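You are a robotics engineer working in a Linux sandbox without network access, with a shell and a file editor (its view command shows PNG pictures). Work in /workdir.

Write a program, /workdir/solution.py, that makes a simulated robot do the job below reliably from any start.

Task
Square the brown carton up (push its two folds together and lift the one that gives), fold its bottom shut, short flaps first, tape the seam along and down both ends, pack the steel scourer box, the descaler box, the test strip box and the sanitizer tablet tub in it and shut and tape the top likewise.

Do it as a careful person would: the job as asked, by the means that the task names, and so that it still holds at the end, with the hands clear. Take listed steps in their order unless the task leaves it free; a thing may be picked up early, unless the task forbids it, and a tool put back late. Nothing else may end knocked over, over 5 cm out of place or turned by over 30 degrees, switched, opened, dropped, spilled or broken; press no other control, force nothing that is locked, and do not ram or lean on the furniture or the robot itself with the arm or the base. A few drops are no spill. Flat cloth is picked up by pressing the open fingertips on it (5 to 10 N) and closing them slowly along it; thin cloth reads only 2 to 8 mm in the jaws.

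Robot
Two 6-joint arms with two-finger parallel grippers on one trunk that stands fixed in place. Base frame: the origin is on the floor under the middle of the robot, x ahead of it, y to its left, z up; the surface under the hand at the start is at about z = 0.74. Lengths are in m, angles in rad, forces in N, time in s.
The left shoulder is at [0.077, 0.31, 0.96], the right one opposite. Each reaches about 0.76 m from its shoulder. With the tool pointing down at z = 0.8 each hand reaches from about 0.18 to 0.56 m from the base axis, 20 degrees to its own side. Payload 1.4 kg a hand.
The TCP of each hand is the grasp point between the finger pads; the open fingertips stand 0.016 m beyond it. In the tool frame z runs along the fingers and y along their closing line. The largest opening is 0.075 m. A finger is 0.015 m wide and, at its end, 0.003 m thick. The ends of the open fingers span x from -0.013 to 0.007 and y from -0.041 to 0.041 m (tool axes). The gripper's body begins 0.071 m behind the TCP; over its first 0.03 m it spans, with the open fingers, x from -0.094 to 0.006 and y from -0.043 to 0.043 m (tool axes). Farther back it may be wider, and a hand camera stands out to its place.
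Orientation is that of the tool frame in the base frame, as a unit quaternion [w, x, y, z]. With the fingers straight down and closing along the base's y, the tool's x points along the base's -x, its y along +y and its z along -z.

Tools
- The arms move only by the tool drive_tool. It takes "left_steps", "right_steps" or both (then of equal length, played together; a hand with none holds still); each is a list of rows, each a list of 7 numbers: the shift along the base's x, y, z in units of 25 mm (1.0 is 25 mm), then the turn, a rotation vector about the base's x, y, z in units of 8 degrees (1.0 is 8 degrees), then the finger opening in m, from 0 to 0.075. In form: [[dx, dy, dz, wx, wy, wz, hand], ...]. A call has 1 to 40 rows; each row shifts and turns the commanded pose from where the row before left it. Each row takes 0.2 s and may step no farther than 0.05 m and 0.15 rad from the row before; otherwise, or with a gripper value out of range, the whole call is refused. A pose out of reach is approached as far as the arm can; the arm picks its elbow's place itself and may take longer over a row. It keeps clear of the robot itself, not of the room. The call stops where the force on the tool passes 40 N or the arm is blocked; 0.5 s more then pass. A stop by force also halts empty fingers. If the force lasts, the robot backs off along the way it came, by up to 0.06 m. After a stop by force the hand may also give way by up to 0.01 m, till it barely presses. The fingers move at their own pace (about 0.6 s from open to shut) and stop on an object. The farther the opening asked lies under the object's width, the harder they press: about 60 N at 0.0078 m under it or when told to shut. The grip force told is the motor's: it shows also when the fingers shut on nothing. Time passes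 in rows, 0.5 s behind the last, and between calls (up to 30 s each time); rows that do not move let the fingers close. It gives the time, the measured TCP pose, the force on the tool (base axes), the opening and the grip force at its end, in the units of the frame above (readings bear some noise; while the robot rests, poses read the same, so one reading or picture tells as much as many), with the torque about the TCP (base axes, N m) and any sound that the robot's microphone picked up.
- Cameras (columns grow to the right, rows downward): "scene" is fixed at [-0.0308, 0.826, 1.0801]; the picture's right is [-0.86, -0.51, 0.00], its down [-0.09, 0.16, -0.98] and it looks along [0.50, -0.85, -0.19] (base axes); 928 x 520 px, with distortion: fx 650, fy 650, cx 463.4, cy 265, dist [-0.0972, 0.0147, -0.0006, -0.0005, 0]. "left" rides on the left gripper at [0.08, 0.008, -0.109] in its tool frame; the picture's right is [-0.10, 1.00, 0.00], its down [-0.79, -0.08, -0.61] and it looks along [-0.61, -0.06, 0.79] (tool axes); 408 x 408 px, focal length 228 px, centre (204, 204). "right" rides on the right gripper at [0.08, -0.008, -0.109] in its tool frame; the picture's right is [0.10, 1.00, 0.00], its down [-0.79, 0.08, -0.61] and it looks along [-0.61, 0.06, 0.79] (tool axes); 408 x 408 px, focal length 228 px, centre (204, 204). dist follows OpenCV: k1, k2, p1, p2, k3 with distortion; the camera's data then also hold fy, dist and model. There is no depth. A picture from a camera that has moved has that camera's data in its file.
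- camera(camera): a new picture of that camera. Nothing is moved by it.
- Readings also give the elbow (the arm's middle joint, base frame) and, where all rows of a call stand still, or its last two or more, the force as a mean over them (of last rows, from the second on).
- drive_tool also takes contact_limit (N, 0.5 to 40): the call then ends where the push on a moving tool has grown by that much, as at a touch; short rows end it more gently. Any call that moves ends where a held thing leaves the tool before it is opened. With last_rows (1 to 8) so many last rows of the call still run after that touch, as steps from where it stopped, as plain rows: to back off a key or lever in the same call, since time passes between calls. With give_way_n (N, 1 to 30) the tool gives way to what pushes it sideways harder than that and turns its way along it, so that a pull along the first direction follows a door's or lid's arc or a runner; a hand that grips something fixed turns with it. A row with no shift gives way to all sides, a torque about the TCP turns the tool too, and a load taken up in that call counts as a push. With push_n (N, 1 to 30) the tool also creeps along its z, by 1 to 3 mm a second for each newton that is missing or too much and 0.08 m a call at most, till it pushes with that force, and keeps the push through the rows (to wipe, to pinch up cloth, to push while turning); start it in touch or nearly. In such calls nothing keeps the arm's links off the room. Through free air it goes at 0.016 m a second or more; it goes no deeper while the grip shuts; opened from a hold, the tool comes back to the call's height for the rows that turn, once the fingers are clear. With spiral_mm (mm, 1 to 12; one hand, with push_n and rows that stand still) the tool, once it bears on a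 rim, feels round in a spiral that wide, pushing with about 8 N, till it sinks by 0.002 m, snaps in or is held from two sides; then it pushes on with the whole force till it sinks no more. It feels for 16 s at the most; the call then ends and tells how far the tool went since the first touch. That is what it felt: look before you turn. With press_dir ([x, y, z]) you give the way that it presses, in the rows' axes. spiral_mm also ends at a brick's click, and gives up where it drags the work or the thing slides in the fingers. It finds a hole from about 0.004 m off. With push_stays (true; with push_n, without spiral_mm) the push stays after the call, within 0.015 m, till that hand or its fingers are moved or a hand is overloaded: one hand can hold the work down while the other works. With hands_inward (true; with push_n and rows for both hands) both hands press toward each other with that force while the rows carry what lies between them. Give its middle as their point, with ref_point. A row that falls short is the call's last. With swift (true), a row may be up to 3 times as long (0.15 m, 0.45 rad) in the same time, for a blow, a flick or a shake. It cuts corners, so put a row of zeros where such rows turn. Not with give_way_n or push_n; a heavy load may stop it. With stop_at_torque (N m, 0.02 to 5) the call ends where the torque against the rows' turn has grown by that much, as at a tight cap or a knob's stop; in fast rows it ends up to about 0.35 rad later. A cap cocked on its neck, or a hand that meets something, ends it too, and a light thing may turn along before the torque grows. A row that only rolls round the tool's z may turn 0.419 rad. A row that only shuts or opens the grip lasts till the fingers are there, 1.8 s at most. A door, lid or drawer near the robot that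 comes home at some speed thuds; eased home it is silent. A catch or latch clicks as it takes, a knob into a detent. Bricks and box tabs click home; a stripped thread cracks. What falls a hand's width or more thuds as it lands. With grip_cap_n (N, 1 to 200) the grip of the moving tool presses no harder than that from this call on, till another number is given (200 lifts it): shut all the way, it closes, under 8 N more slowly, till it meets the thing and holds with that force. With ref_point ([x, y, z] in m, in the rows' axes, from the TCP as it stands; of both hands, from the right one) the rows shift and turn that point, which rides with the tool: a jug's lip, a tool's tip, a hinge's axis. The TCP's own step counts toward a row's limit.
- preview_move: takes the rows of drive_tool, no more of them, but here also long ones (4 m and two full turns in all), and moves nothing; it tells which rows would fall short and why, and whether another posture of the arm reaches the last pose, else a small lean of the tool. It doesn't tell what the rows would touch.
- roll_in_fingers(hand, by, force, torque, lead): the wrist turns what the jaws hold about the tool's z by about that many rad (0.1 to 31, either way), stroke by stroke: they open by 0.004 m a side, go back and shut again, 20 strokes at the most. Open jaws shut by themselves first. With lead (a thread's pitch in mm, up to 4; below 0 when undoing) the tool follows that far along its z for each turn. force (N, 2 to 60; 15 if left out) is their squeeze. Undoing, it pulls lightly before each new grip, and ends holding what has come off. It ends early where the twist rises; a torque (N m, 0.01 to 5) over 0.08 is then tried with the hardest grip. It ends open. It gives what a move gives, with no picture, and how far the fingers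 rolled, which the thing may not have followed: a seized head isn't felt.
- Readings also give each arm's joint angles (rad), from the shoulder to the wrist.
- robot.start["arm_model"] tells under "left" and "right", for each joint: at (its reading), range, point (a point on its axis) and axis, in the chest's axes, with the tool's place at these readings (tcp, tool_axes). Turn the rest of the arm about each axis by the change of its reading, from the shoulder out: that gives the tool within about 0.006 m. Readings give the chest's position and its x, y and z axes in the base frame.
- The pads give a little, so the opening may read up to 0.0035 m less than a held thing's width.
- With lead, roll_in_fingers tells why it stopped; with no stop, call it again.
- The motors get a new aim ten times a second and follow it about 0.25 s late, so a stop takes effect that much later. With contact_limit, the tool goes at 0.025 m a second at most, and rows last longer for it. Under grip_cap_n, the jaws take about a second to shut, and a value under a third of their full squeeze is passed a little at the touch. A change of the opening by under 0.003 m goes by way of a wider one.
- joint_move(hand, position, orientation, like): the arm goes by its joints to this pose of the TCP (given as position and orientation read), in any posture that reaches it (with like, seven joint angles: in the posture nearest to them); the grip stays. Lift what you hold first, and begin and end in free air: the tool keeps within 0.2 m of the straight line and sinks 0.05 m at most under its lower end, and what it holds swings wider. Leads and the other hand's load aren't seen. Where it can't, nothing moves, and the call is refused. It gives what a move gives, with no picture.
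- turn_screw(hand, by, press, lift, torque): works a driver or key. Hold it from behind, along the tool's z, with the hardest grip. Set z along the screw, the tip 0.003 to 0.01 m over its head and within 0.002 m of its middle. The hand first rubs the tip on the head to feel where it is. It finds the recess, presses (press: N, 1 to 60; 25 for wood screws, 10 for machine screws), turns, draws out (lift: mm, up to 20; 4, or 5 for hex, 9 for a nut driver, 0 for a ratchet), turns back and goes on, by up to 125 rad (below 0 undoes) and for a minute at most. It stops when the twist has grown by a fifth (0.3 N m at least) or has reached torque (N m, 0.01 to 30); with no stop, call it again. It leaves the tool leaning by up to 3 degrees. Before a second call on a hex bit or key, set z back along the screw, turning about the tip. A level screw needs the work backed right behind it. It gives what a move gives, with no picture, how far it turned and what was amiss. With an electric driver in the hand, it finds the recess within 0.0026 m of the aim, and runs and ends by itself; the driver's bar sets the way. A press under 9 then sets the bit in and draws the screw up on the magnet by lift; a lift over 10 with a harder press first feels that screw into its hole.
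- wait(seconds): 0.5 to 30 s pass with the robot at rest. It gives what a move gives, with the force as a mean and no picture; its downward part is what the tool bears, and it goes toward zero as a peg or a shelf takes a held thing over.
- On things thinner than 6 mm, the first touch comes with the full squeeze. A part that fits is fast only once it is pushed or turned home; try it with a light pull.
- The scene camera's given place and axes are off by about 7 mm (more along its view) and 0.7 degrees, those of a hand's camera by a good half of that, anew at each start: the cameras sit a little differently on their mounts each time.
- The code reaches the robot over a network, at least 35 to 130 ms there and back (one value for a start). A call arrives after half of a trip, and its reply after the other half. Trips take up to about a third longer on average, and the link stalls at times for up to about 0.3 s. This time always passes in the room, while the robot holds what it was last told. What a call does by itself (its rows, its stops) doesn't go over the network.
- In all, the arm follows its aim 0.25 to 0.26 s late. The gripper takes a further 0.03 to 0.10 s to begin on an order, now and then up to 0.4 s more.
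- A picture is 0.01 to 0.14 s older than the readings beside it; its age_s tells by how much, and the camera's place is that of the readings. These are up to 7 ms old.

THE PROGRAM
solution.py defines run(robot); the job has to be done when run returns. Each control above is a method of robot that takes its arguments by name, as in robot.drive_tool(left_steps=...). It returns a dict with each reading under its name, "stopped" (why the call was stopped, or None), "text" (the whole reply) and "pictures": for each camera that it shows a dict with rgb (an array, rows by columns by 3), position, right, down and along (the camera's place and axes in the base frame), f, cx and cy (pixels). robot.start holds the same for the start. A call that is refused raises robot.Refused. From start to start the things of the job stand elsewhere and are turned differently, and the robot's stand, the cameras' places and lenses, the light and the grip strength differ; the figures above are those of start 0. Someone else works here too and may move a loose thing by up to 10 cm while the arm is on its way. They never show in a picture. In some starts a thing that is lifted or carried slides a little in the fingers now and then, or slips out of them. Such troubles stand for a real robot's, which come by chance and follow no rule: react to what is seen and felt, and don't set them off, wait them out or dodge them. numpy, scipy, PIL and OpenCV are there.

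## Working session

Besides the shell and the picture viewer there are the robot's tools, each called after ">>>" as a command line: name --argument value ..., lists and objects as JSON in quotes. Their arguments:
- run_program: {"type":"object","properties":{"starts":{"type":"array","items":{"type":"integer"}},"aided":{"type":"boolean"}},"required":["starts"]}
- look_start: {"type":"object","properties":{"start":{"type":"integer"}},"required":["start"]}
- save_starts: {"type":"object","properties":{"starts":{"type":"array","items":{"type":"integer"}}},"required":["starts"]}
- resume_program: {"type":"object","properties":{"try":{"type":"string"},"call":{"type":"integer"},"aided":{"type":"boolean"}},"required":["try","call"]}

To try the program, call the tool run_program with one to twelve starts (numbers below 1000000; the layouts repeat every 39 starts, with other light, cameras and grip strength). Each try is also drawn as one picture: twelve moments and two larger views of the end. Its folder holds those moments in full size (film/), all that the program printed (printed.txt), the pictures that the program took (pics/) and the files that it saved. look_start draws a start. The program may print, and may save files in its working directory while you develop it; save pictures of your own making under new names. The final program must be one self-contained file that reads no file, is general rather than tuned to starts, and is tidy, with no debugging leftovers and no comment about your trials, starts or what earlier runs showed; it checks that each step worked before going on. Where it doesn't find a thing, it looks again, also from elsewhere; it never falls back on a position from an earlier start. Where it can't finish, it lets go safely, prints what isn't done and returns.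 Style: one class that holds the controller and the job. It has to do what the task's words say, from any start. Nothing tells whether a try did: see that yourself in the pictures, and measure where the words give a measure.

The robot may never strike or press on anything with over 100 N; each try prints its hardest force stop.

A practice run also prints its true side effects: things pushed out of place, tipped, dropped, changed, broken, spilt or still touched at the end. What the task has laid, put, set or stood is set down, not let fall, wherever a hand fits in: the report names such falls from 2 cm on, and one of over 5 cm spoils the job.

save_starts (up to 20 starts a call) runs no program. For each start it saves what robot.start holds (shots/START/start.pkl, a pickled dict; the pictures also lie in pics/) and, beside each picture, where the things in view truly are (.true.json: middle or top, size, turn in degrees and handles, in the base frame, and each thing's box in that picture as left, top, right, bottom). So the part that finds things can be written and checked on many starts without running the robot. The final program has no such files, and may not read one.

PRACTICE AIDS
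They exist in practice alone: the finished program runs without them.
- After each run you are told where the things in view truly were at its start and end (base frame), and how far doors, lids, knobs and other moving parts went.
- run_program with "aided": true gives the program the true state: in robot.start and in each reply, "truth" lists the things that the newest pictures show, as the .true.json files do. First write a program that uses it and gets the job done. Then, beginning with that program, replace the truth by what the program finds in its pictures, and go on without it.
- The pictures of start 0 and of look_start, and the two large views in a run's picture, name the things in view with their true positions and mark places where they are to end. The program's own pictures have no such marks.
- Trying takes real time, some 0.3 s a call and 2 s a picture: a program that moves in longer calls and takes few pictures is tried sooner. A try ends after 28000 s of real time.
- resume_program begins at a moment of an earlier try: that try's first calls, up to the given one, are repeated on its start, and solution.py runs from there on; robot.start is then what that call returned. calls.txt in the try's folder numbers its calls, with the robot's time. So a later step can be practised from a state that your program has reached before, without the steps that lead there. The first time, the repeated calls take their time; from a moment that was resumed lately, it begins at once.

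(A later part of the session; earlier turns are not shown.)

```bash
cd /workdir; ls src; wc -l src/*.py; for s in 0 2 9; do echo "== $s"; head -60 runs/078_start$s/log.txt | cut -c1-220; done
```

```text
a_head.py
b_ctl.py
b_plan.py
c_see.py
d_fold.py
e_tape.py
f_pack.py
g_job.py
z_dev.py
   569 src/a_head.py
   198 src/b_ctl.py
   101 src/b_plan.py
   266 src/c_see.py
   351 src/d_fold.py
   240 src/e_tape.py
   195 src/f_pack.py
   142 src/g_job.py
   144 src/z_dev.py
  2206 total
== 0
== 0 finding the things
   22 gun True survey [529, -460] -8 moved [-13, 3] err [2, 10] 1 tilt 0
   22 item steel sc True find_items [339, 100] 90  err [-4, 11] 0
   22 item descaler True find_items [616, 119] 84  err [6, 8] 0
   22 item test str True find_items [465, 107] 143  err [-2, 13] 1
   22 item sanitize True find_items [714, 77] 0  err [6, 7] -6
CK 1 23 t=63
== 1 laying the tape gun ready
   25 gun True reach_gun [526, -466] -9 moved [-3, -6] err [-1, 4] 0 tilt 0
CK 2 36 t=84
   36 plan tip_gun 5.84 0.8 -12 0.448 -0.647 | 0.36 0.1s 
   36 plan tip_gun -17.4 0.8 -13.2 0.452 -0.65 | 0.32 0.1s 
  >> 44 stopped in row 3 (right hand): the held thing left the tool; the commanded pose is now the measured one
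Traceback (most recent call last):
  File "solution.py", line 2205, in run
    try: script(j); print('done', j.robot.n)
         ~~~~~~^^^
  File "solution.py", line 2215, in script
    j.tip_gun(a, b); t = j.snap('scene', 'right').get('red tape gun'); j.note('tipped', a, b, t and (t['centre'], t['yaw'], t['tilt']))
    ~~~~~~~~~^^^^^^
  File "solution.py", line 1581, in tip_gun
    self.move(0.012, right=away)
    ~~~~~~~~~^^^^^^^^^^^^^^^^^^^
  File "solution.py", line 2185, in move
    n = s.rips; CartonJob.move(s, *a, **k); c = caller()
                ~~~~~~~~~~~~~~^^^^^^^^^^^^
  File "solution.py", line 643, in move
    self.play(samples)
    ~~~~~~~~~^^^^^^^^^
  File "solution.py", line 698, in play
    raise Failed(f'a move was stopped ({why})')
<run_path>.Failed: a move was stopped (stopped in row 3 (right hand): the held thing left the tool; the commanded pose is now the measured one)

== 2
== 0 finding the things
   22 gun True survey [363, -519] -7 moved [-53, 4] err [2, 3] 0 tilt 0
   22 item steel sc True find_items [228, 23] 0  err [1, 1] 1
   22 item descaler True find_items [351, 28] -3  err [1, 3] 0
   22 item test str True find_items [511, 139] -1  err [1, -2] 3
   22 item sanitize True find_items [461, 29] 0  err [0, 3] 64
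CK 1 23 t=64
== 1 laying the tape gun ready
   25 gun True reach_gun [366, -524] -7 moved [3, -5] err [5, -2] 0 tilt 0
CK 2 36 t=89
   36 plan tip_gun 5.68 0.843 12.2 0.432 -0.68 | 0.07 0.1s 
   36 plan tip_gun -12.5 0.841 5.33 0.432 -0.676 | 0.07 0.1s 
   47 tipped 0 -90 ([0.42, -0.675, 0.789], 61.0, 90)
CK d 47 t=115
   53 seek -90 6 calls [423, -677] 63 true [420, -675, 789] 61.0 tilt 90
   53 plan tip_gun -27.7 0.831 1.53 0.43 -0.673 | 1.45 0.2s r things [1, 22] 1.5; r joints [0, 6] 1.0
   53 plan tip_gun -30 0.805 -16 0.447 -0.683 | 5.95 0.3s r joints [0, 2] 6.0; r things [1, 37] 1.7
   53 plan shove 60 0 0 | 0.00 0.0s 
   55 shove 1 None r [2, 3, -5]
   61 seek -90 6 calls [352, -632] 85 true [350, -631, 789] 83.0 tilt 90
   61 plan tip_gun -21.2 0.837 7.86 0.433 -0.679 | 3.56 0.4s r joints [0, 5] 3.6; r things [1, 22] 0.7
   61 plan tip_gun -25.7 0.816 -19 0.445 -0.68 | 0.40 0.2s 
   66 FAILED tip_gun the tape gun's handle is not in the fingers [('tip_gun', 1575), ('lift_gun', 1536)]
   76 seek -90 6 calls [354, -633] 86 true [351, -631, 789] 84.0 tilt 90
   76 plan tip_gun -21.3 0.837 7.96 0.433 -0.678 | 3.75 0.3s r joints [0, 5] 3.8; r things [1, 22] 0.7
   76 plan tip_gun -26.2 0.815 -18.9 0.446 -0.68 | 0.45 0.2s 
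   83 FAILED tip_gun the tape gun's handle is not in the fingers [('tip_gun', 1575), ('lift_gun', 1536)]
   93 seek -90 6 calls [356, -632] 88 true [354, -630, 789] 86.0 tilt 90
   93 plan tip_gun -21.4 0.838 6.98 0.436 -0.682 | 3.86 0.3s r joints [0, 5] 3.9; r things [1, 22] 0.7
   93 plan tip_gun -26.5 0.815 -19 0.446 -0.68 | 0.49 0.2s 
   100 FAILED tip_gun the tape gun's handle is not in the fingers [('tip_gun', 1575), ('lift_gun', 1536)]
   110 seek -90 6 calls [357, -632] 89 true [355, -630, 789] 88.0 tilt 90
   110 plan tip_gun -21.5 0.834 5.79 0.437 -0.683 | 3.99 0.4s r joints [0, 5] 4.0; r things [1, 23] 0.7
   110 plan tip_gun -26.7 0.814 -18.7 0.446 -0.68 | 0.53 0.5s 
   117 FAILED tip_gun the tape gun's handle is not in the fingers [('tip_gun', 1575), ('lift_gun', 1536)]
   127 seek -90 6 calls [359, -631] 91 true [357, -630, 789] 89.0 tilt 90
   127 plan tip_gun -21.5 0.843 9.15 0.433 -0.68 | 4.14 0.4s r joints [0, 5] 4.1; r things [1, 22] 0.7
   127 plan tip_gun -27.1 0.813 -18.7 0.446 -0.68 | 0.59 0.4s 
   134 FAILED tip_gun the tape gun's handle is not in the fingers [('tip_gun', 1575), ('lift_gun', 1536)]
   144 seek -90 6 calls [360, -631] 92 true [358, -629, 789] 91.0 tilt 90
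   144 plan tip_gun -21.4 0.83 3.63 0.439 -0.682 | 4.32 0.3s r joints [0, 5] 4.3; r things [1, 24] 0.7
   144 plan tip_gun -27.4 0.812 -18.5 0.446 -0.681 | 0.64 0.2s r things [1, 37] 0.6; r joints [0, 6] 0.5
   151 FAILED tip_gun the tape gun's handle is not in the fingers [('tip_gun', 1575), ('lift_gun', 1536)]
   155 FAILED put_gun the tape gun does not come right side up [('put_gun', 1595), ('recover_gun', 1592)]
   165 seek -90 6 calls [363, -631] 94 true [359, -629, 789] 92.0 tilt 90
   165 plan tip_gun -21.4 0.824 1.67 0.44 -0.683 | 4.52 0.2s r joints [0, 5] 4.5; r things [1, 22] 0.7
   165 plan tip_gun -27.9 0.81 -17.9 0.446 -0.681 | 0.74 0.3s r things [1, 37] 0.7; r joints [0, 6] 0.6
   171 FAILED tip_gun the tape gun's handle is not in the fingers [('tip_gun', 1575), ('lift_gun', 1536)]
   181 seek -90 6 calls [365, -631] 97 true [363, -628, 789] 95.0 tilt 90
   181 plan tip_gun -21.2 0.814 -6.32 0.444 -0.684 | 4.75 0.2s r joints [0, 5] 4.8; r things [1, 22] 0.7
   181 plan tip_gun -28.4 0.808 -16.8 0.447 -0.682 | 0.82 0.3s r things [1, 37] 0.8; r joints [0, 6] 0.6
   188 FAILED tip_gun the tape gun's handle is not in the fingers [('tip_gun', 1575), ('lift_gun', 1536)]
   198 seek -90 6 calls [366, -630] 98 true [364, -628, 789] 97.0 tilt 90
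   198 plan tip_gun -21.4 0.825 1.78 0.44 -0.683 | 4.86 0.2s r joints [0, 5] 4.9; r things [1, 22] 0.7
   198 plan tip_gun -28.5 0.81 -17.9 0.447 -0.681 | 0.84 0.3s r things [1, 37] 0.8; r joints [0, 6] 0.6
   205 FAILED tip_gun the tape gun's handle is not in the fingers [('tip_gun', 1575), ('lift_gun', 1536)]
   215 seek -90 6 calls [367, -631] 99 true [365, -627, 789] 98.0 tilt 90
   215 plan tip_gun -21.3 0.825 1.76 0.44 -0.683 | 4.99 0.2s r joints [0, 5] 5.0; r things [1, 22] 0.7
   215 plan tip_gun 2.88 0.831 -5.91 0.433 -0.672 | 35.25 0.1s r joints [0, 3] 35.2; r things [0, 11] 12.1
   216 plan shove 62.6 0.3 -1.33 | 0.00 0.1s 
== 9
== 0 finding the things
   22 gun True survey [492, -477] 2 moved [-33, -1] err [0, 5] 0 tilt 0
   22 item steel sc True find_items [324, 122] 102  err [-2, 9] 0
   22 item descaler True find_items [718, 31] 158  err [4, 2] 0
   22 item sanitize True find_items [575, 117] 0  err [7, 1] 48
   24 item test str True find_items [432, 112] -6  err [-1, 3] 0
CK 1 25 t=63
== 1 laying the tape gun ready
   27 gun True reach_gun [494, -484] 2 moved [2, -7] err [2, -2] 0 tilt 0
CK 2 38 t=84
   40 gun True reach_gun [377, -578] 41 moved [-3, -3] err [-6, -4] -1 tilt 0
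  >> 48  heard: thud
   53 dropped ([0.454, -0.706, 0.789], 90.0, 90)
CK d 53 t=110
   61 seek -90 8 calls [452, -715] 90 true [454, -706, 789] 90.0 tilt 90
   61 plan tip_gun -8.31 0.803 4.53 0.442 -0.661 | 34.66 0.2s r joints [0, 3] 34.7; r things [0, 5] 11.7
   61 plan tip_gun -14.9 0.835 -15.3 0.441 -0.648 | 38.11 0.2s r joints [0, 3] 38.1; r things [1, 15] 5.2
   62 plan shove 51.3 -0.0107 -0.21 | 0.01 0.0s 
   64 shove 1 None r [-2, 0, -4]
   70 seek -90 6 calls [390, -624] 90 true [389, -622, 789] 89.0 tilt 90
   70 plan tip_gun -20.6 0.838 8.27 0.433 -0.651 | 3.41 0.2s r joints [0, 5] 3.4; r things [1, 22] 0.6
   70 plan tip_gun 2.4 0.831 -4.36 0.432 -0.645 | 34.99 0.1s r joints [0, 3] 35.0; r things [0, 11] 12.6
   70 plan shove 60 0 0 | 0.00 0.0s 
   72 shove 1 None r [-2, 0, -3]
   78 seek -90 6 calls [319, -572] 102 true [320, -566, 789] 101.0 tilt 90
   78 plan tip_gun -21.9 0.827 -0.764 0.442 -0.657 | 4.93 0.3s r joints [0, 5] 4.9; r things [1, 22] 0.7
   78 plan tip_gun -19.5 0.831 -17.7 0.442 -0.648 | 0.11 0.1s 
   82 FAILED tip_gun the tape gun's handle is not in the fingers [('tip_gun', 1575), ('lift_gun', 1536)]
   92 seek -90 6 calls [321, -570] 104 true [321, -566, 789] 102.0 tilt 90
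   92 plan tip_gun -21.8 0.826 -0.455 0.442 -0.656 | 5.05 0.5s r joints [0, 5] 5.1; r things [1, 22] 0.7
   92 plan tip_gun -19.6 0.831 -17.7 0.442 -0.648 | 0.11 0.1s 
   98 FAILED tip_gun the tape gun's handle is not in the fingers [('tip_gun', 1575), ('lift_gun', 1536)]
   108 seek -90 6 calls [320, -568] 104 true [322, -565, 789] 104.0 tilt 90
   108 plan tip_gun -21.8 0.828 -0.539 0.442 -0.657 | 5.14 0.4s r joints [0, 5] 5.1; r things [1, 22] 0.7
   108 plan tip_gun -19.5 0.831 -17.7 0.442 -0.648 | 0.11 0.1s 
   115 FAILED tip_gun the tape gun's handle is not in the fingers [('tip_gun', 1575), ('lift_gun', 1536)]
   125 seek -90 6 calls [321, -568] 105 true [323, -565, 789] 104.0 tilt 90
   125 plan tip_gun -21.8 0.828 -0.849 0.442 -0.657 | 5.19 0.4s r joints [0, 5] 5.2; r things [1, 22] 0.7
   125 plan tip_gun -19.6 0.831 -17.7 0.442 -0.648 | 0.11 0.1s 
   132 FAILED tip_gun the tape gun's handle is not in the fingers [('tip_gun', 1575), ('lift_gun', 1536)]
   142 seek -90 6 calls [324, -569] 107 true [323, -565, 789] 105.0 tilt 90
   142 plan tip_gun -22 0.832 -4.67 0.449 -0.662 | 5.32 0.4s r joints [1, 5] 5.3; r things [1, 22] 0.8
   142 plan tip_gun -20.1 0.83 -17.9 0.442 -0.649 | 0.12 0.1s 
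   146 FAILED tip_gun the tape gun's handle is not in the fingers [('tip_gun', 1575), ('lift_gun', 1536)]
   150 FAILED put_gun the tape gun does not come right side up [('put_gun', 1595), ('recover_gun', 1592)]
   160 seek -90 6 calls [323, -568] 107 true [325, -564, 789] 107.0 tilt 90
   160 plan tip_gun -22 0.832 -5.15 0.449 -0.662 | 5.41 0.4s r joints [1, 5] 5.4; r things [1, 23] 0.8
   160 plan tip_gun -20 0.83 -17.8 0.442 -0.649 | 0.12 0.1s 
   164 FAILED tip_gun the tape gun's handle is not in the fingers [('tip_gun', 1575), ('lift_gun', 1536)]
   174 seek -90 6 calls [324, -568] 108 true [325, -563, 789] 107.0 tilt 90
   174 plan tip_gun -22 0.832 -4.99 0.449 -0.662 | 5.49 0.4s r joints [0, 5] 5.5; r things [1, 22] 0.8
   174 plan tip_gun -20.2 0.83 -17.8 0.442 -0.649 | 0.12 0.1s 
   178 FAILED tip_gun the tape gun's handle is not in the fingers [('tip_gun', 1575), ('lift_gun', 1536)]
   188 seek -90 6 calls [323, -567] 108 true [326, -563, 789] 108.0 tilt 90
   188 plan tip_gun -21.5 0.836 4.15 0.439 -0.656 | 5.49 0.3s r joints [0, 5] 5.5; r things [1, 22] 0.7
   188 plan tip_gun -20 0.83 -17.8 0.442 -0.649 | 0.12 0.1s 
   194 FAILED tip_gun the tape gun's handle is not in the fingers [('tip_gun', 1575), ('lift_gun', 1536)]
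   204 seek -90 6 calls [324, -567] 108 true [326, -563, 789] 108.0 tilt 90
   204 plan tip_gun -22 0.832 -5.13 0.449 -0.662 | 5.48 0.4s r joints [0, 5] 5.5; r things [1, 22] 0.8
   204 plan tip_gun -20.1 0.83 -17.8 0.442 -0.649 | 0.12 0.1s 
```

```bash
cd /workdir; cat src/e_tape.py
```

```text
    # ------------------------------------------------------------------ the tape gun

    def park(self, *hands):
        goals = {hand: rad([25 * SIDE[hand], 0, 78, 72, 0, 0]) for hand in hands}
        if not all(np.allclose(self.aim[hand], q) for hand, q in goals.items()):
            self.travel(**{hand: dict(q=q) for hand, q in goals.items()})

    def note_gun(self, pose, roll=0):
        self.gun = pose
        self.obstacles['gun'] = gun_slabs(*pose, roll)

    def gun_is_at(self, pose, within):
        return np.linalg.norm((self.gun - pose)[:2]) < within and np.cos(self.gun[2] - pose[2]) > np.cos(rad(13))

    def over_gun(self, grasp, pose, back, roll=0):
        (point, R), (origin, axes) = grasp, gun_frame(*pose, roll)
        return dict(p=origin + axes @ (point - back * R[:, 2]), R=axes @ R)

    def has_room(self, grasp, *poses):
        """Whether the hand has room to hold the gun in this way at each of these poses."""
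        path = [dict(self.over_gun(grasp, pose, back), w=0.06, apart=True) for pose in poses for back in (0.07, 0)]
        return self.shortfalls(dict(right=path), self.slabs('gun')).max() < 0.9

    def shove_gun(self):
        """Push a gun that is out of grasp toward its stand."""
        roll = self.obstacles['gun'][1].mean(0)
        way = unit(np.r_[self.gun_stand[:2], roll[2]] - roll)
        self.shove('right', 'gun', roll - 0.055 * way, way, 0.09)

    def reach_gun(self, grasps, to):
        """Bring the hand over the gun, ready for the first of these grasps that has room there and where it is to go, and tell which that is."""
        grasps = [grasp for grasp in grasps if self.has_room(grasp, to)]
        for looks in range(8 if grasps else 0):
            believed, grasp = self.gun, next((grasp for grasp in grasps if self.has_room(grasp, self.gun)), None)
            if grasp:
                self.travel(right=dict(self.over_gun(grasp, believed, 0.07), w=OPEN))
            elif looks:
                self.shove_gun()
            self.find_gun(believed, [self.look('right')])
            if grasp and self.gun_is_at(believed, 0.009):
                return grasp
        raise Failed('the tape gun cannot be reached')

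    def lift_gun(self, grasp, width):
        """Shut the fingers on the handle, which is that wide between them, and lift the gun."""
        self.settle('right', within=0.0015, tries=3)
        self.move(rows=3, right=dict(w=0))
        if abs(self.reply['right_width'] - width) > 0.004:
            self.move(rows=3, right=dict(w=0.06))
            raise Failed("the tape gun's handle is not in the fingers")
        point, R = self.grasp = grasp
        self.payload['right'] = GUN_WEIGHT, R.T @ (GUN_MIDDLE - point)
        self.held['right'] = np.c_[(GUN_BALLS[:, :3] - point) @ R, GUN_BALLS[:, 3]]
        del self.obstacles['gun']
        self.move(0.01, right=dict(p=self.aimed('right')[0] + 0.05 * UP))

    def take_gun(self, grasps, to):
        grasp = self.reach_gun(grasps, to)
        if self.gun_home is None:
            self.gun_home = self.gun
        self.move(0.015, right=[dict(self.over_gun(grasp, self.gun, back), w=0.06) for back in (0.05, 0)])
        self.lift_gun(grasp, HANDLE_WIDTH)

    def tip_gun(self, roll, to):
        """Take the gun as it lies at this roll, and lay it aside turned most of the way to the other one, on to which it settles."""
        point, before, after = HANDLE + [0.025, 0, 0], gun_frame(0, 0, 0, roll)[1], gun_frame(0, 0, 0, to)[1]
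        usual = self.gun_stand[:2] + [0.05, -0.07]
        x, y, _ = self.outward('right', np.r_[usual, 0])
        yaw = np.arctan2(y, x) + rad(roll - to)
        rim = np.r_[gun_slabs(0, 0, 0)[0] - gun_frame(0, 0, 0)[0], drum(ROLL, 0.055, 0.054), drum(ROLLER, ROLLER_RADIUS, 0.056)]

        def plan(reverse, tilt, share, swing, *place):
            R = rx(-rad(roll)) @ ry(-rad(tilt)) @ DOWN @ rz(rad(reverse))
            axes = rz(yaw + rad(swing)) @ turn(share * turn_vector(after @ before.T)) @ before
            down = np.r_[place, TABLE - (rim @ axes[2]).min()] + axes @ point
            take = [dict(self.over_gun((point, R), self.gun, back, roll), w=OPEN, apart=True, avoid=self.obstacles['gun'][1:]) for back in (0.09, 0)]
            leave = [dict(p=down - back * axes @ R[:, 2] + lift * UP, R=axes @ R, w=0.036, avoid=self.obstacles['table'])
                     for back, lift in ((0, 0.06), (0, 0), (0.05, 0.005), (0.06, 0.1))]
            return dict(right=take + leave)

        plans = [(*self.choose(functools.partial(plan, reverse), [0, 0.87, 0, *usual], [15, 0.035, 12, 0.02, 0.02], but=['gun'], tries=3), reverse)
                 for reverse in (0, 180)]
        x, worst, reverse = min(plans, key=lambda each: each[1])
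        if worst > 1:
            return self.shove_gun()
        over, at, above, down, *away = plan(reverse, *x)['right']
        self.travel(right=over)
        self.move(0.012, right=at)
        self.lift_gun((point, gun_frame(*self.gun, roll)[1].T @ at['R']), HANDLE_WIDTH + 0.005 * (abs(roll) == 90))
        self.travel(right=dict(above, w=0))
        self.move(0.008, right=dict(down, w=0))
        self.unload('right')
        self.note_gun(np.r_[x[3:], yaw + rad(x[2])], to)
        self.move(rows=3, right=down)
        self.move(0.012, right=away)

    def recover_gun(self):
        """After the gun has slipped out, find it and lay it right side up."""
        for _ in range(7):
            if not self.gun_astray or len(self.held['right']):
                return
            roll = self.seek_gun()
            if roll:
                self.attempt(self.tip_gun, roll, 90 * (roll == 180))
            self.gun_astray = bool(roll)
        raise Failed('the tape gun does not come right side up')

    def put_gun(self, pose):
        self.recover_gun()
        if not len(self.held['right']):
            self.take_gun(GRASPS, pose)
        down = self.over_gun(self.grasp, pose, 0)
        self.travel(right=dict(down, p=down['p'] + 0.05 * UP))
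        self.move(0.008, right=dict(down, p=down['p'] - 0.002 * UP))
        self.unload('right')
        self.move(rows=3, right={})
        self.move(rows=3, right=dict(w=0.06))
        self.note_gun(pose)
        self.move(0.02, right=self.over_gun(self.grasp, pose, 0.08))

    def stand_gun(self):
        """Lay the gun aside, turned so that the hand can take it for taping."""
        middle, u, _ = self.carton_axes()
        place = np.array([max(0.38, self.edge + 0.1), min(-0.575, middle[1] + 0.205 * u[1] - 0.145), 0])
        x, y, _ = self.outward('right', place)
        self.gun_stand = place + [0, 0, np.arctan2(y, x) + rad(82)]
        self.put_gun(self.gun_stand)

    def ready_gun(self):
        """Have the gun in the hand as for taping, also after it has slipped out."""
        self.recover_gun()
        if not len(self.held['right']):
            if not self.gun_is_at(self.gun_stand, 0.04):
                self.put_gun(self.gun_stand)
            self.take_gun([TO_TAPE], self.gun_stand)

    def seam(self):
        """The middle of the shut flaps' upper face, and the direction along the seam to the left."""
        middle, u, _ = self.carton_axes()
        return middle + (HEIGHT + BOARD) / 2 * UP, -u

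    def rolling(self, along, height, push=(0, 0), steep=82):
        """The waypoint that has the gun's roller there, measured from the seam's middle, pushing along the seam and down."""
        top, way = self.seam()
        point, R = self.grasp
        c, s = np.cos(rad(steep)), np.sin(rad(steep))
        gun = np.c_[-c * way - s * UP, c * UP - s * way, np.cross(UP, way)]
        height -= self.sag * (push[1] > 5)
        return dict(p=top + along * way + height * UP + (0.002 + self.aside) * gun[:, 2], R=gun @ R, at=R.T @ (ROLLER - point), F=push[0] * way - push[1] * UP)

    def hold_flaps(self):
        """Two left fingertips press the long flaps shut near their left end."""
        top, way = self.seam()
        end = upper_end(self.carton)
        #        height, push, flap angle, opening
        stages = ((0.075, 0, 53, 0.066), (0.043, 0, 56, 0.066), (0.026, 6, 69, 0.05), (0.012, 8, 81, 0.042), (-0.001, 9, 91, 0.04))
        models = [self.model(**{end: pairs(angle, 90)}) for _, _, angle, _ in stages]

        def plan(dip, swing):
            return dict(left=[dict(p=top + 0.09 * way + height * UP, R=pointing(-way, dip, swing), w=opening, at=TIP, F=-push * UP, way=-UP, avoid=there)
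                              for (height, push, _, opening), there in zip(stages, models)])

        paths = self.planned(plan, [45, 0], [4, 5], but=['carton'])
        self.approach(paths)
        self.follow(paths, 1, 2)
        if not self.push(paths, 2, within=0.004):
            raise Failed('the long flaps do not go down')
        self.note_carton(**{end: pairs(90, 90)})

    def back_carton(self):
        """One left fingertip on the top and one on the left wall keep the carton from sliding and from rearing."""
        top, way = self.seam()
        there = self.model()
        wall_tip = TIP + [0, OPEN / 2, 0]

        def plan(swing, tilt):
            R = turn(rad(tilt) * way) @ pointing(-way, 73, swing, -90)
            corner = top + END * way - OPEN * abs(R[2, 1]) * UP
            return dict(left=[dict(p=corner + gap * way + lift * UP, R=R, w=OPEN, at=wall_tip, avoid=there)
                              for gap, lift in ((0.015, 0.055), (0.015, 0.004), (0, 0))])

        paths = self.planned(plan, [0, 0], [5, 15], but=['carton'])
        self.approach(paths)
        self.follow(paths, 1, step=0.008)
        self.move(left=dict(F=-5 * UP, at=TIP - [0, OPEN / 2, 0]))

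    def lift_left(self):
        self.move(left=dict(F=np.zeros(3)))
        self.move(0.02, left=dict(p=self.aimed('left')[0] + 0.02 * self.seam()[1] + 0.05 * UP))

    def tape_seam(self):
        """Roll tape from the right end of the seam to beyond its middle, and tear it off. The left hand holds flaps that are not shut yet."""
        self.ready_gun()
        loose = self.carton[upper_end(self.carton)][::2].min() < rad(75)
        if loose:
            self.hold_flaps()
        for start in (-0.113, -0.101):
            self.travel(right=self.rolling(start, 0.05))
            self.sag, pressed = 0, self.rolling(start, ROLLER_RADIUS)
            self.move(0.008, right=[pressed, dict(pressed, F=-8 * UP)])
            sunk = pressed['p'][2] - self.pose('right', pressed['at'])[0][2]
            if sunk < 0.02:
                break
            self.move(0.008, right=[pressed, self.rolling(start - 0.01, 0.05)])
        else:
            raise Failed('the roller comes down beside the carton')
        self.sag = np.clip(sunk - 0.003, 0, 0.008)
        for along in (start + 0.003, -0.08, -0.035, 0.018):
            self.move(0.006, right=self.rolling(along, ROLLER_RADIUS, (0.5, 8)))
        self.move(0.01, right=[self.rolling(0.018, ROLLER_RADIUS), self.rolling(0.013, 0.04)])
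        self.move(0.02, right=self.rolling(-0.08, 0.07))
        if loose:
            self.lift_left()
        if not self.find_tape()[:6].all():
            raise Failed('tape is missing on the seam')

    def tape_end(self):
        """Roll tape up the right wall, round its edge and on to the seam, tear it off and lay the gun aside."""
        r, way = ROLLER_RADIUS, self.seam()[1]
        self.ready_gun()
        self.back_carton()
        self.travel(right=self.rolling(-END - r - 0.03, -0.065))
        self.move(0.008, right=self.rolling(-END - r, -0.065))
        #        along the seam, height, push along the seam and down
        stages = ((-END - r, -0.065, 7, 0), (-END - r, -0.035, 7, 0), (-END - r, -0.001, 7, 0), (-END - r + 0.004, 0.011, 3, 0),
                  (-END + 0.004, r, 0.5, 1), (-END + 0.008, r, 0.5, 7.5), (-END + 0.05, r, 0.5, 7.5), (-END + 0.05, r, 0, 0))
        rips = self.rips
        for along, height, *push in stages:
            self.move(0.006, right=self.rolling(along, height, push), left=dict(F=-0.9 * push[0] * way - 5 * UP, at=TIP))
        self.move(0.015, right=[self.rolling(-END + 0.04, 0.05), self.rolling(-END - 0.04, 0.07)])
        self.lift_left()
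        if self.rips == rips:
            raise Failed('no tape has run off on the end wall')
        self.put_gun(self.gun_stand)
        views = self.look_at(self.seam()[0] - END * way - 0.03 * UP, right=END_VIEW)
        self.find_carton()
        top, way = self.seam()
        if not shows_tape(views, top - END * way - np.outer([0.015, 0.028, 0.041], UP), np.cross(UP, way)).all():
            raise Failed('tape is missing on the end wall')
```

```bash
cd /workdir; ls runs/078_start2 runs/078_start7; grep -n "" runs/078_start2/calls.txt | sed -n 62,70p | cut -c1-400; for s in 6 7 8; do echo "== $s"; grep -v "plan " runs/078_start$s/log.txt | sed -n 10,30p | cut -c1-200; done; cat src/z_dev.py | sed -n 1,144p | cut -c1-200 | grep -n "def " ; tail -45 solution.py
```

```text
runs/078_start2:
calls.txt
ck_1.pkl
ck_2.pkl
ck_d.pkl
film
film.png
log.txt
pics
printed.txt
solution.py
view_0003.pkl
view_0005.pkl
view_0007.pkl
view_0009.pkl
view_0011.pkl
view_0014.pkl
view_0016.pkl
view_0018.pkl
view_0020.pkl
view_0022.pkl
view_0025.pkl
view_0049.pkl
view_0051.pkl
view_0053.pkl
view_0057.pkl
view_0059.pkl
view_0061.pkl
view_0072.pkl
view_0074.pkl
view_0076.pkl
view_0089.pkl
view_0091.pkl
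view_0093.pkl
view_0106.pkl
view_0108.pkl
view_0110.pkl
view_0123.pkl
view_0125.pkl
view_0127.pkl
view_0140.pkl
view_0142.pkl
view_0144.pkl
view_0161.pkl
view_0163.pkl
view_0165.pkl
view_0177.pkl
view_0179.pkl
view_0181.pkl
view_0194.pkl
view_0196.pkl
view_0198.pkl
view_0211.pkl
view_0213.pkl
view_0215.pkl
view_0220.pkl
view_0222.pkl
view_0224.pkl
view_0230.pkl
view_0232.pkl
view_0234.pkl
view_0241.pkl
view_0243.pkl
view_0245.pkl
view_0255.pkl
view_0257.pkl
view_0259.pkl
view_0266.pkl
view_0268.pkl
view_0270.pkl
view_0277.pkl
view_0279.pkl
view_0281.pkl
view_0288.pkl
view_0290.pkl
view_0292.pkl
view_0299.pkl
view_0301.pkl
view_0303.pkl
view_0310.pkl
view_0312.pkl
view_0314.pkl
view_0321.pkl
view_0323.pkl
view_0325.pkl

runs/078_start7:
calls.txt
ck_1.pkl
ck_2.pkl
ck_d.pkl
film
film.png
log.txt
pics
printed.txt
solution.py
view_0003.pkl
view_0005.pkl
view_0007.pkl
view_0009.pkl
view_0011.pkl
view_0014.pkl
view_0016.pkl
view_0018.pkl
view_0020.pkl
view_0022.pkl
view_0025.pkl
view_0036.pkl
view_0051.pkl
view_0053.pkl
view_0055.pkl
view_0057.pkl
view_0059.pkl
view_0061.pkl
view_0063.pkl
view_0065.pkl
view_0067.pkl
view_0069.pkl
view_0074.pkl
view_0076.pkl
view_0078.pkl
view_0080.pkl
view_0082.pkl
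view_0084.pkl
view_0086.pkl
view_0088.pkl
view_0090.pkl
view_0092.pkl
view_0097.pkl
view_0099.pkl
view_0101.pkl
view_0103.pkl
view_0105.pkl
view_0107.pkl
view_0109.pkl
view_0111.pkl
view_0113.pkl
62:62 158.5 s drive_tool
63:63 160.7 s drive_tool
64:64 161.4 s drive_tool
65:65 163.0 s drive_tool
66:66 164.3 s drive_tool
67:67 165.0 s drive_tool
68:68 165.8 s joint_move
69:69 166.5 s joint_move
70:70 169.9 s drive_tool
== 6
CK 1 27 t=71
== 1 laying the tape gun ready
   29 gun True reach_gun [449, -595] 0 moved [1, -2] err [0, -5] 0 tilt 0
CK 2 40 t=94
   42 gun True reach_gun [378, -615] 37 moved [-2, -4] err [-4, -5] -1 tilt 0
  >> 50  heard: thud
   55 dropped ([0.531, -0.626, 0.769], 79.0, 0)
CK d 55 t=119
   61 seek 0 6 calls [531, -633] 79 true [531, -626, 769] 79.0 tilt 0
   62 gun True reach_gun [531, -630] 79 moved [-1, 3] err [0, -4] 0 tilt 0
   65 shove 1 None r [-1, -1, -6]
   66 gun True reach_gun [465, -660] 105 moved [-65, -30] err [1, -7] -1 tilt 0
   68 shove 1 None r [-2, -1, -5]
   69 gun True reach_gun [392, -654] 135 moved [-73, 6] err [1, -8] -1 tilt 0
   71 shove 1 None r [1, 1, -5]
   72 gun False reach_gun
   74 gun True reach_gun [449, -620] 113 moved [57, 34] err [-2, -6] 1 tilt 0
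   76 shove 1 None r [-2, -1, -5]
   77 gun False reach_gun
   79 gun True reach_gun [407, -666] 145 moved [-42, -46] err [0, -9] 0 tilt 0
   81 shove 1 None r [0, 1, -4]
== 7
CK 2 34 t=83
   36 gun True reach_gun [378, -579] 41 moved [-2, -4] err [-5, -4] 0 tilt 0
  >> 44  heard: thud
   49 dropped ([0.37, -0.601, 0.767], 104.0, 176)
CK d 49 t=109
   69 FAILED put_gun the tape gun is lost [('put_gun', 1595), ('recover_gun', 1588), ('seek_gun', 2174), ('seek_gun', 1042)]
   92 FAILED put_gun the tape gun is lost [('put_gun', 1595), ('recover_gun', 1588), ('seek_gun', 2174), ('seek_gun', 1042)]
   113 FAILED put_gun the tape gun is lost [('put_gun', 1595), ('recover_gun', 1588), ('seek_gun', 2174), ('seek_gun', 1042)]
Traceback (most recent call last):
  File "solution.py", line 2205, in run
    try: script(j); print('done', j.robot.n)
         ~~~~~~^^^
  File "solution.py", line 2224, in script
    j.return_gun()
    ~~~~~~~~~~~~^^
  File "solution.py", line 2035, in return_gun
    self.insist(self.put_gun, self.gun_home)
    ~~~~~~~~~~~^^^^^^^^^^^^^^^^^^^^^^^^^^^^^
  File "solution.py", line 1936, in insist
    raise Failed('a step has failed three times')
<run_path>.Failed: a step has failed three times
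== 8
CK 2 36 t=87
   38 gun True reach_gun [376, -602] 39 moved [-4, -4] err [0, -1] 0 tilt 0
  >> 45  heard: thud
   50 dropped None
CK d 50 t=110
   66 FAILED put_gun the tape gun is lost [('put_gun', 1595), ('recover_gun', 1588), ('seek_gun', 2174), ('seek_gun', 1042)]
   89 FAILED put_gun the tape gun is lost [('put_gun', 1595), ('recover_gun', 1588), ('seek_gun', 2174), ('seek_gun', 1042)]
   112 FAILED put_gun the tape gun is lost [('put_gun', 1595), ('recover_gun', 1588), ('seek_gun', 2174), ('seek_gun', 1042)]
Traceback (most recent call last):
  File "solution.py", line 2205, in run
    try: script(j); print('done', j.robot.n)
         ~~~~~~^^^
  File "solution.py", line 2224, in script
    j.return_gun()
    ~~~~~~~~~~~~^^
  File "solution.py", line 2035, in return_gun
    self.insist(self.put_gun, self.gun_home)
    ~~~~~~~~~~~^^^^^^^^^^^^^^^^^^^^^^^^^^^^^
  File "solution.py", line 1936, in insist
    raise Failed('a step has failed three times')
<run_path>.Failed: a step has failed three times
5:def mm(v): return np.round(np.asarray(v) * 1e3).astype(int).tolist()
6:def dg(v): return np.round(np.degrees(v)).astype(int).tolist()
8:    def __init__(s, r, n): s.r = r; s.n = n; s.start = r.start; s.Refused = r.Refused; s.last = []; s.t = 0
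9:    def __getattr__(s, k):
10:        def f(**kw):
20:def caller(k=2):
26:    def grips(s, h): return s.dry or CartonJob.grips(s, h)
27:    def note(s, *a): print('  ', s.robot.n, *[mm(x) if isinstance(x, np.ndarray) else x for x in a], file=LOG)
28:    def ck(s, name):
32:    def things(s): return {t['name'].replace('brown carton', 'bc'): t for o in s.robot.last for t in o.get('truth', [])}
33:    def snap(s, *cams):
36:    def look(s, hand):
41:    def st(s, tag, *hands, at=(0, 0, 0)):
45:    def follow(s, paths, first=0, last=None, step=0.015):
48:    def push(s, paths, first=0, last=None, **k):
52:    def seat_fingertips(s, paths, k, u, height):
57:    def approach(s, paths):
60:    def choose(s, plan, usual, *a, **k):
66:    def why(s, paths, but):
70:    def attempt(s, step, *a):
71:        def logged(*a):
75:    def true_carton(s, T):
87:    def make_out_carton(s, views, otherwise):
99:    def find_tape(s):
101:    def find_packed(s):
105:    def make_out_gun(s, views, near):
110:    def seek_gun(s):
115:    def make_out_item(s, views, name, **k):
122:    def move(s, *a, **k):
128:    def chain(s, first=0, last=None):
131:def which(j):
134:def Rx(d): return rx(rad(d))
135:def Ry(d): return ry(rad(d))
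136:def Rz(d): return rz(rad(d))
137:def A(*x): return np.array(x, float)
138:def run(robot):
        if ok and s.items[name] is not was or caller() == 'carry_item':
            p, yaw, size = s.items[name]
            s.note('item', name[:8], ok, caller(), p[:2], dg(yaw), 'SIDE' * (size != ITEMS[name]), *(['moved', (p - was[0])[:2]] if was else []), *(['err', p[:2] - t['centre'][:2], round((np.degrees(yaw) - t['yaw'] + 90) % 180 - 90)] if t else []))
        return ok
    def move(s, *a, **k):
        n = s.rips; CartonJob.move(s, *a, **k); c = caller()
        if c in ('tape_seam', 'tape_end') and not s.dry and isinstance(k.get('right'), dict):
            to = k['right']; top, way = s.seam(); ax = np.c_[way, np.cross(UP, way), UP]
            s.note(c, (to['p'] - top) @ ax, 'e', (s.pose('right', to['at'])[0] - to['p']) @ ax, 'l', (s.pose('left', TIP)[0] - s.aimed('left', TIP)[0]) @ ax, 'w', s.reply['right_width'], 'rips', s.rips - n)
        if s.dry and c in ('tape_seam', 'tape_end'): s.rips += 1
    def chain(s, first=0, last=None):
        for k, (name, step, *a) in list(enumerate(s.stages()))[first:last]:
            s.stage = name; print('==', k, name, file=LOG); step(*a); s.ck(k + 1)
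def which(j):
    p = j.robot.start['right_position']
    return min(range(39), key=lambda k: np.abs(np.subtract(pickle.load(open(f'/workdir/shots/{k}/start.pkl', 'rb'))['right_position'], p)).sum())
def Rx(d): return rx(rad(d))
def Ry(d): return ry(rad(d))
def Rz(d): return rz(rad(d))
def A(*x): return np.array(x, float)
def run(robot):
    n = 0; d = None
    if RESUME: n, d = pickle.load(open('/workdir/runs/%s/ck_%s.pkl' % RESUME, 'rb'))
    j = Dev(Spy(robot, n))
    if d: j.__dict__.update(d); j.reply = robot.start if 'left_position' in robot.start else j.reply
    try: script(j); print('done', j.robot.n)
    except Exception as e: print(traceback.format_exc(), file=LOG); print('END', j.robot.n, getattr(j, 'stage', ''), repr(e))
RESUME=None
def script(j):
    k = which(j)
    if k == 14: return j.chain(0, 3)
    j.chain(0, 2)
    if k in (0, 2, 3):
        for a, b in {0: [(0, 90)], 2: [(0, -90)], 3: [(0, 90), (90, 180)]}[k]:
            if a: j.seek_gun()
            j.tip_gun(a, b); t = j.snap('scene', 'right').get('red tape gun'); j.note('tipped', a, b, t and (t['centre'], t['yaw'], t['tilt']))
        j.gun_astray = True
    else:
        j.take_gun([TO_TAPE], j.gun_stand)
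        was = dict(j.carton); j.carton.update(x=.39, y=-.3, yaw=-1.3, roll=-np.pi, corner=np.pi/2, bottom=pairs(90, 90))
        to = j.rolling(*{6: (-.17, -.065), 7: (-.2, .03), 8: (-.17, .05), 9: (-.18, -.065)}[k], steep={6: 82, 7: 70, 8: 82, 9: 60}[k]); j.carton = was
        j.travel(right=to); j.move(rows=3, right=dict(w=.06)); j.unload('right'); j.withdraw()
        t = j.snap('scene', 'right').get('red tape gun'); j.note('dropped', t and (t['centre'], t['yaw'], t['tilt']))
    j.ck('d')
    j.return_gun()
```

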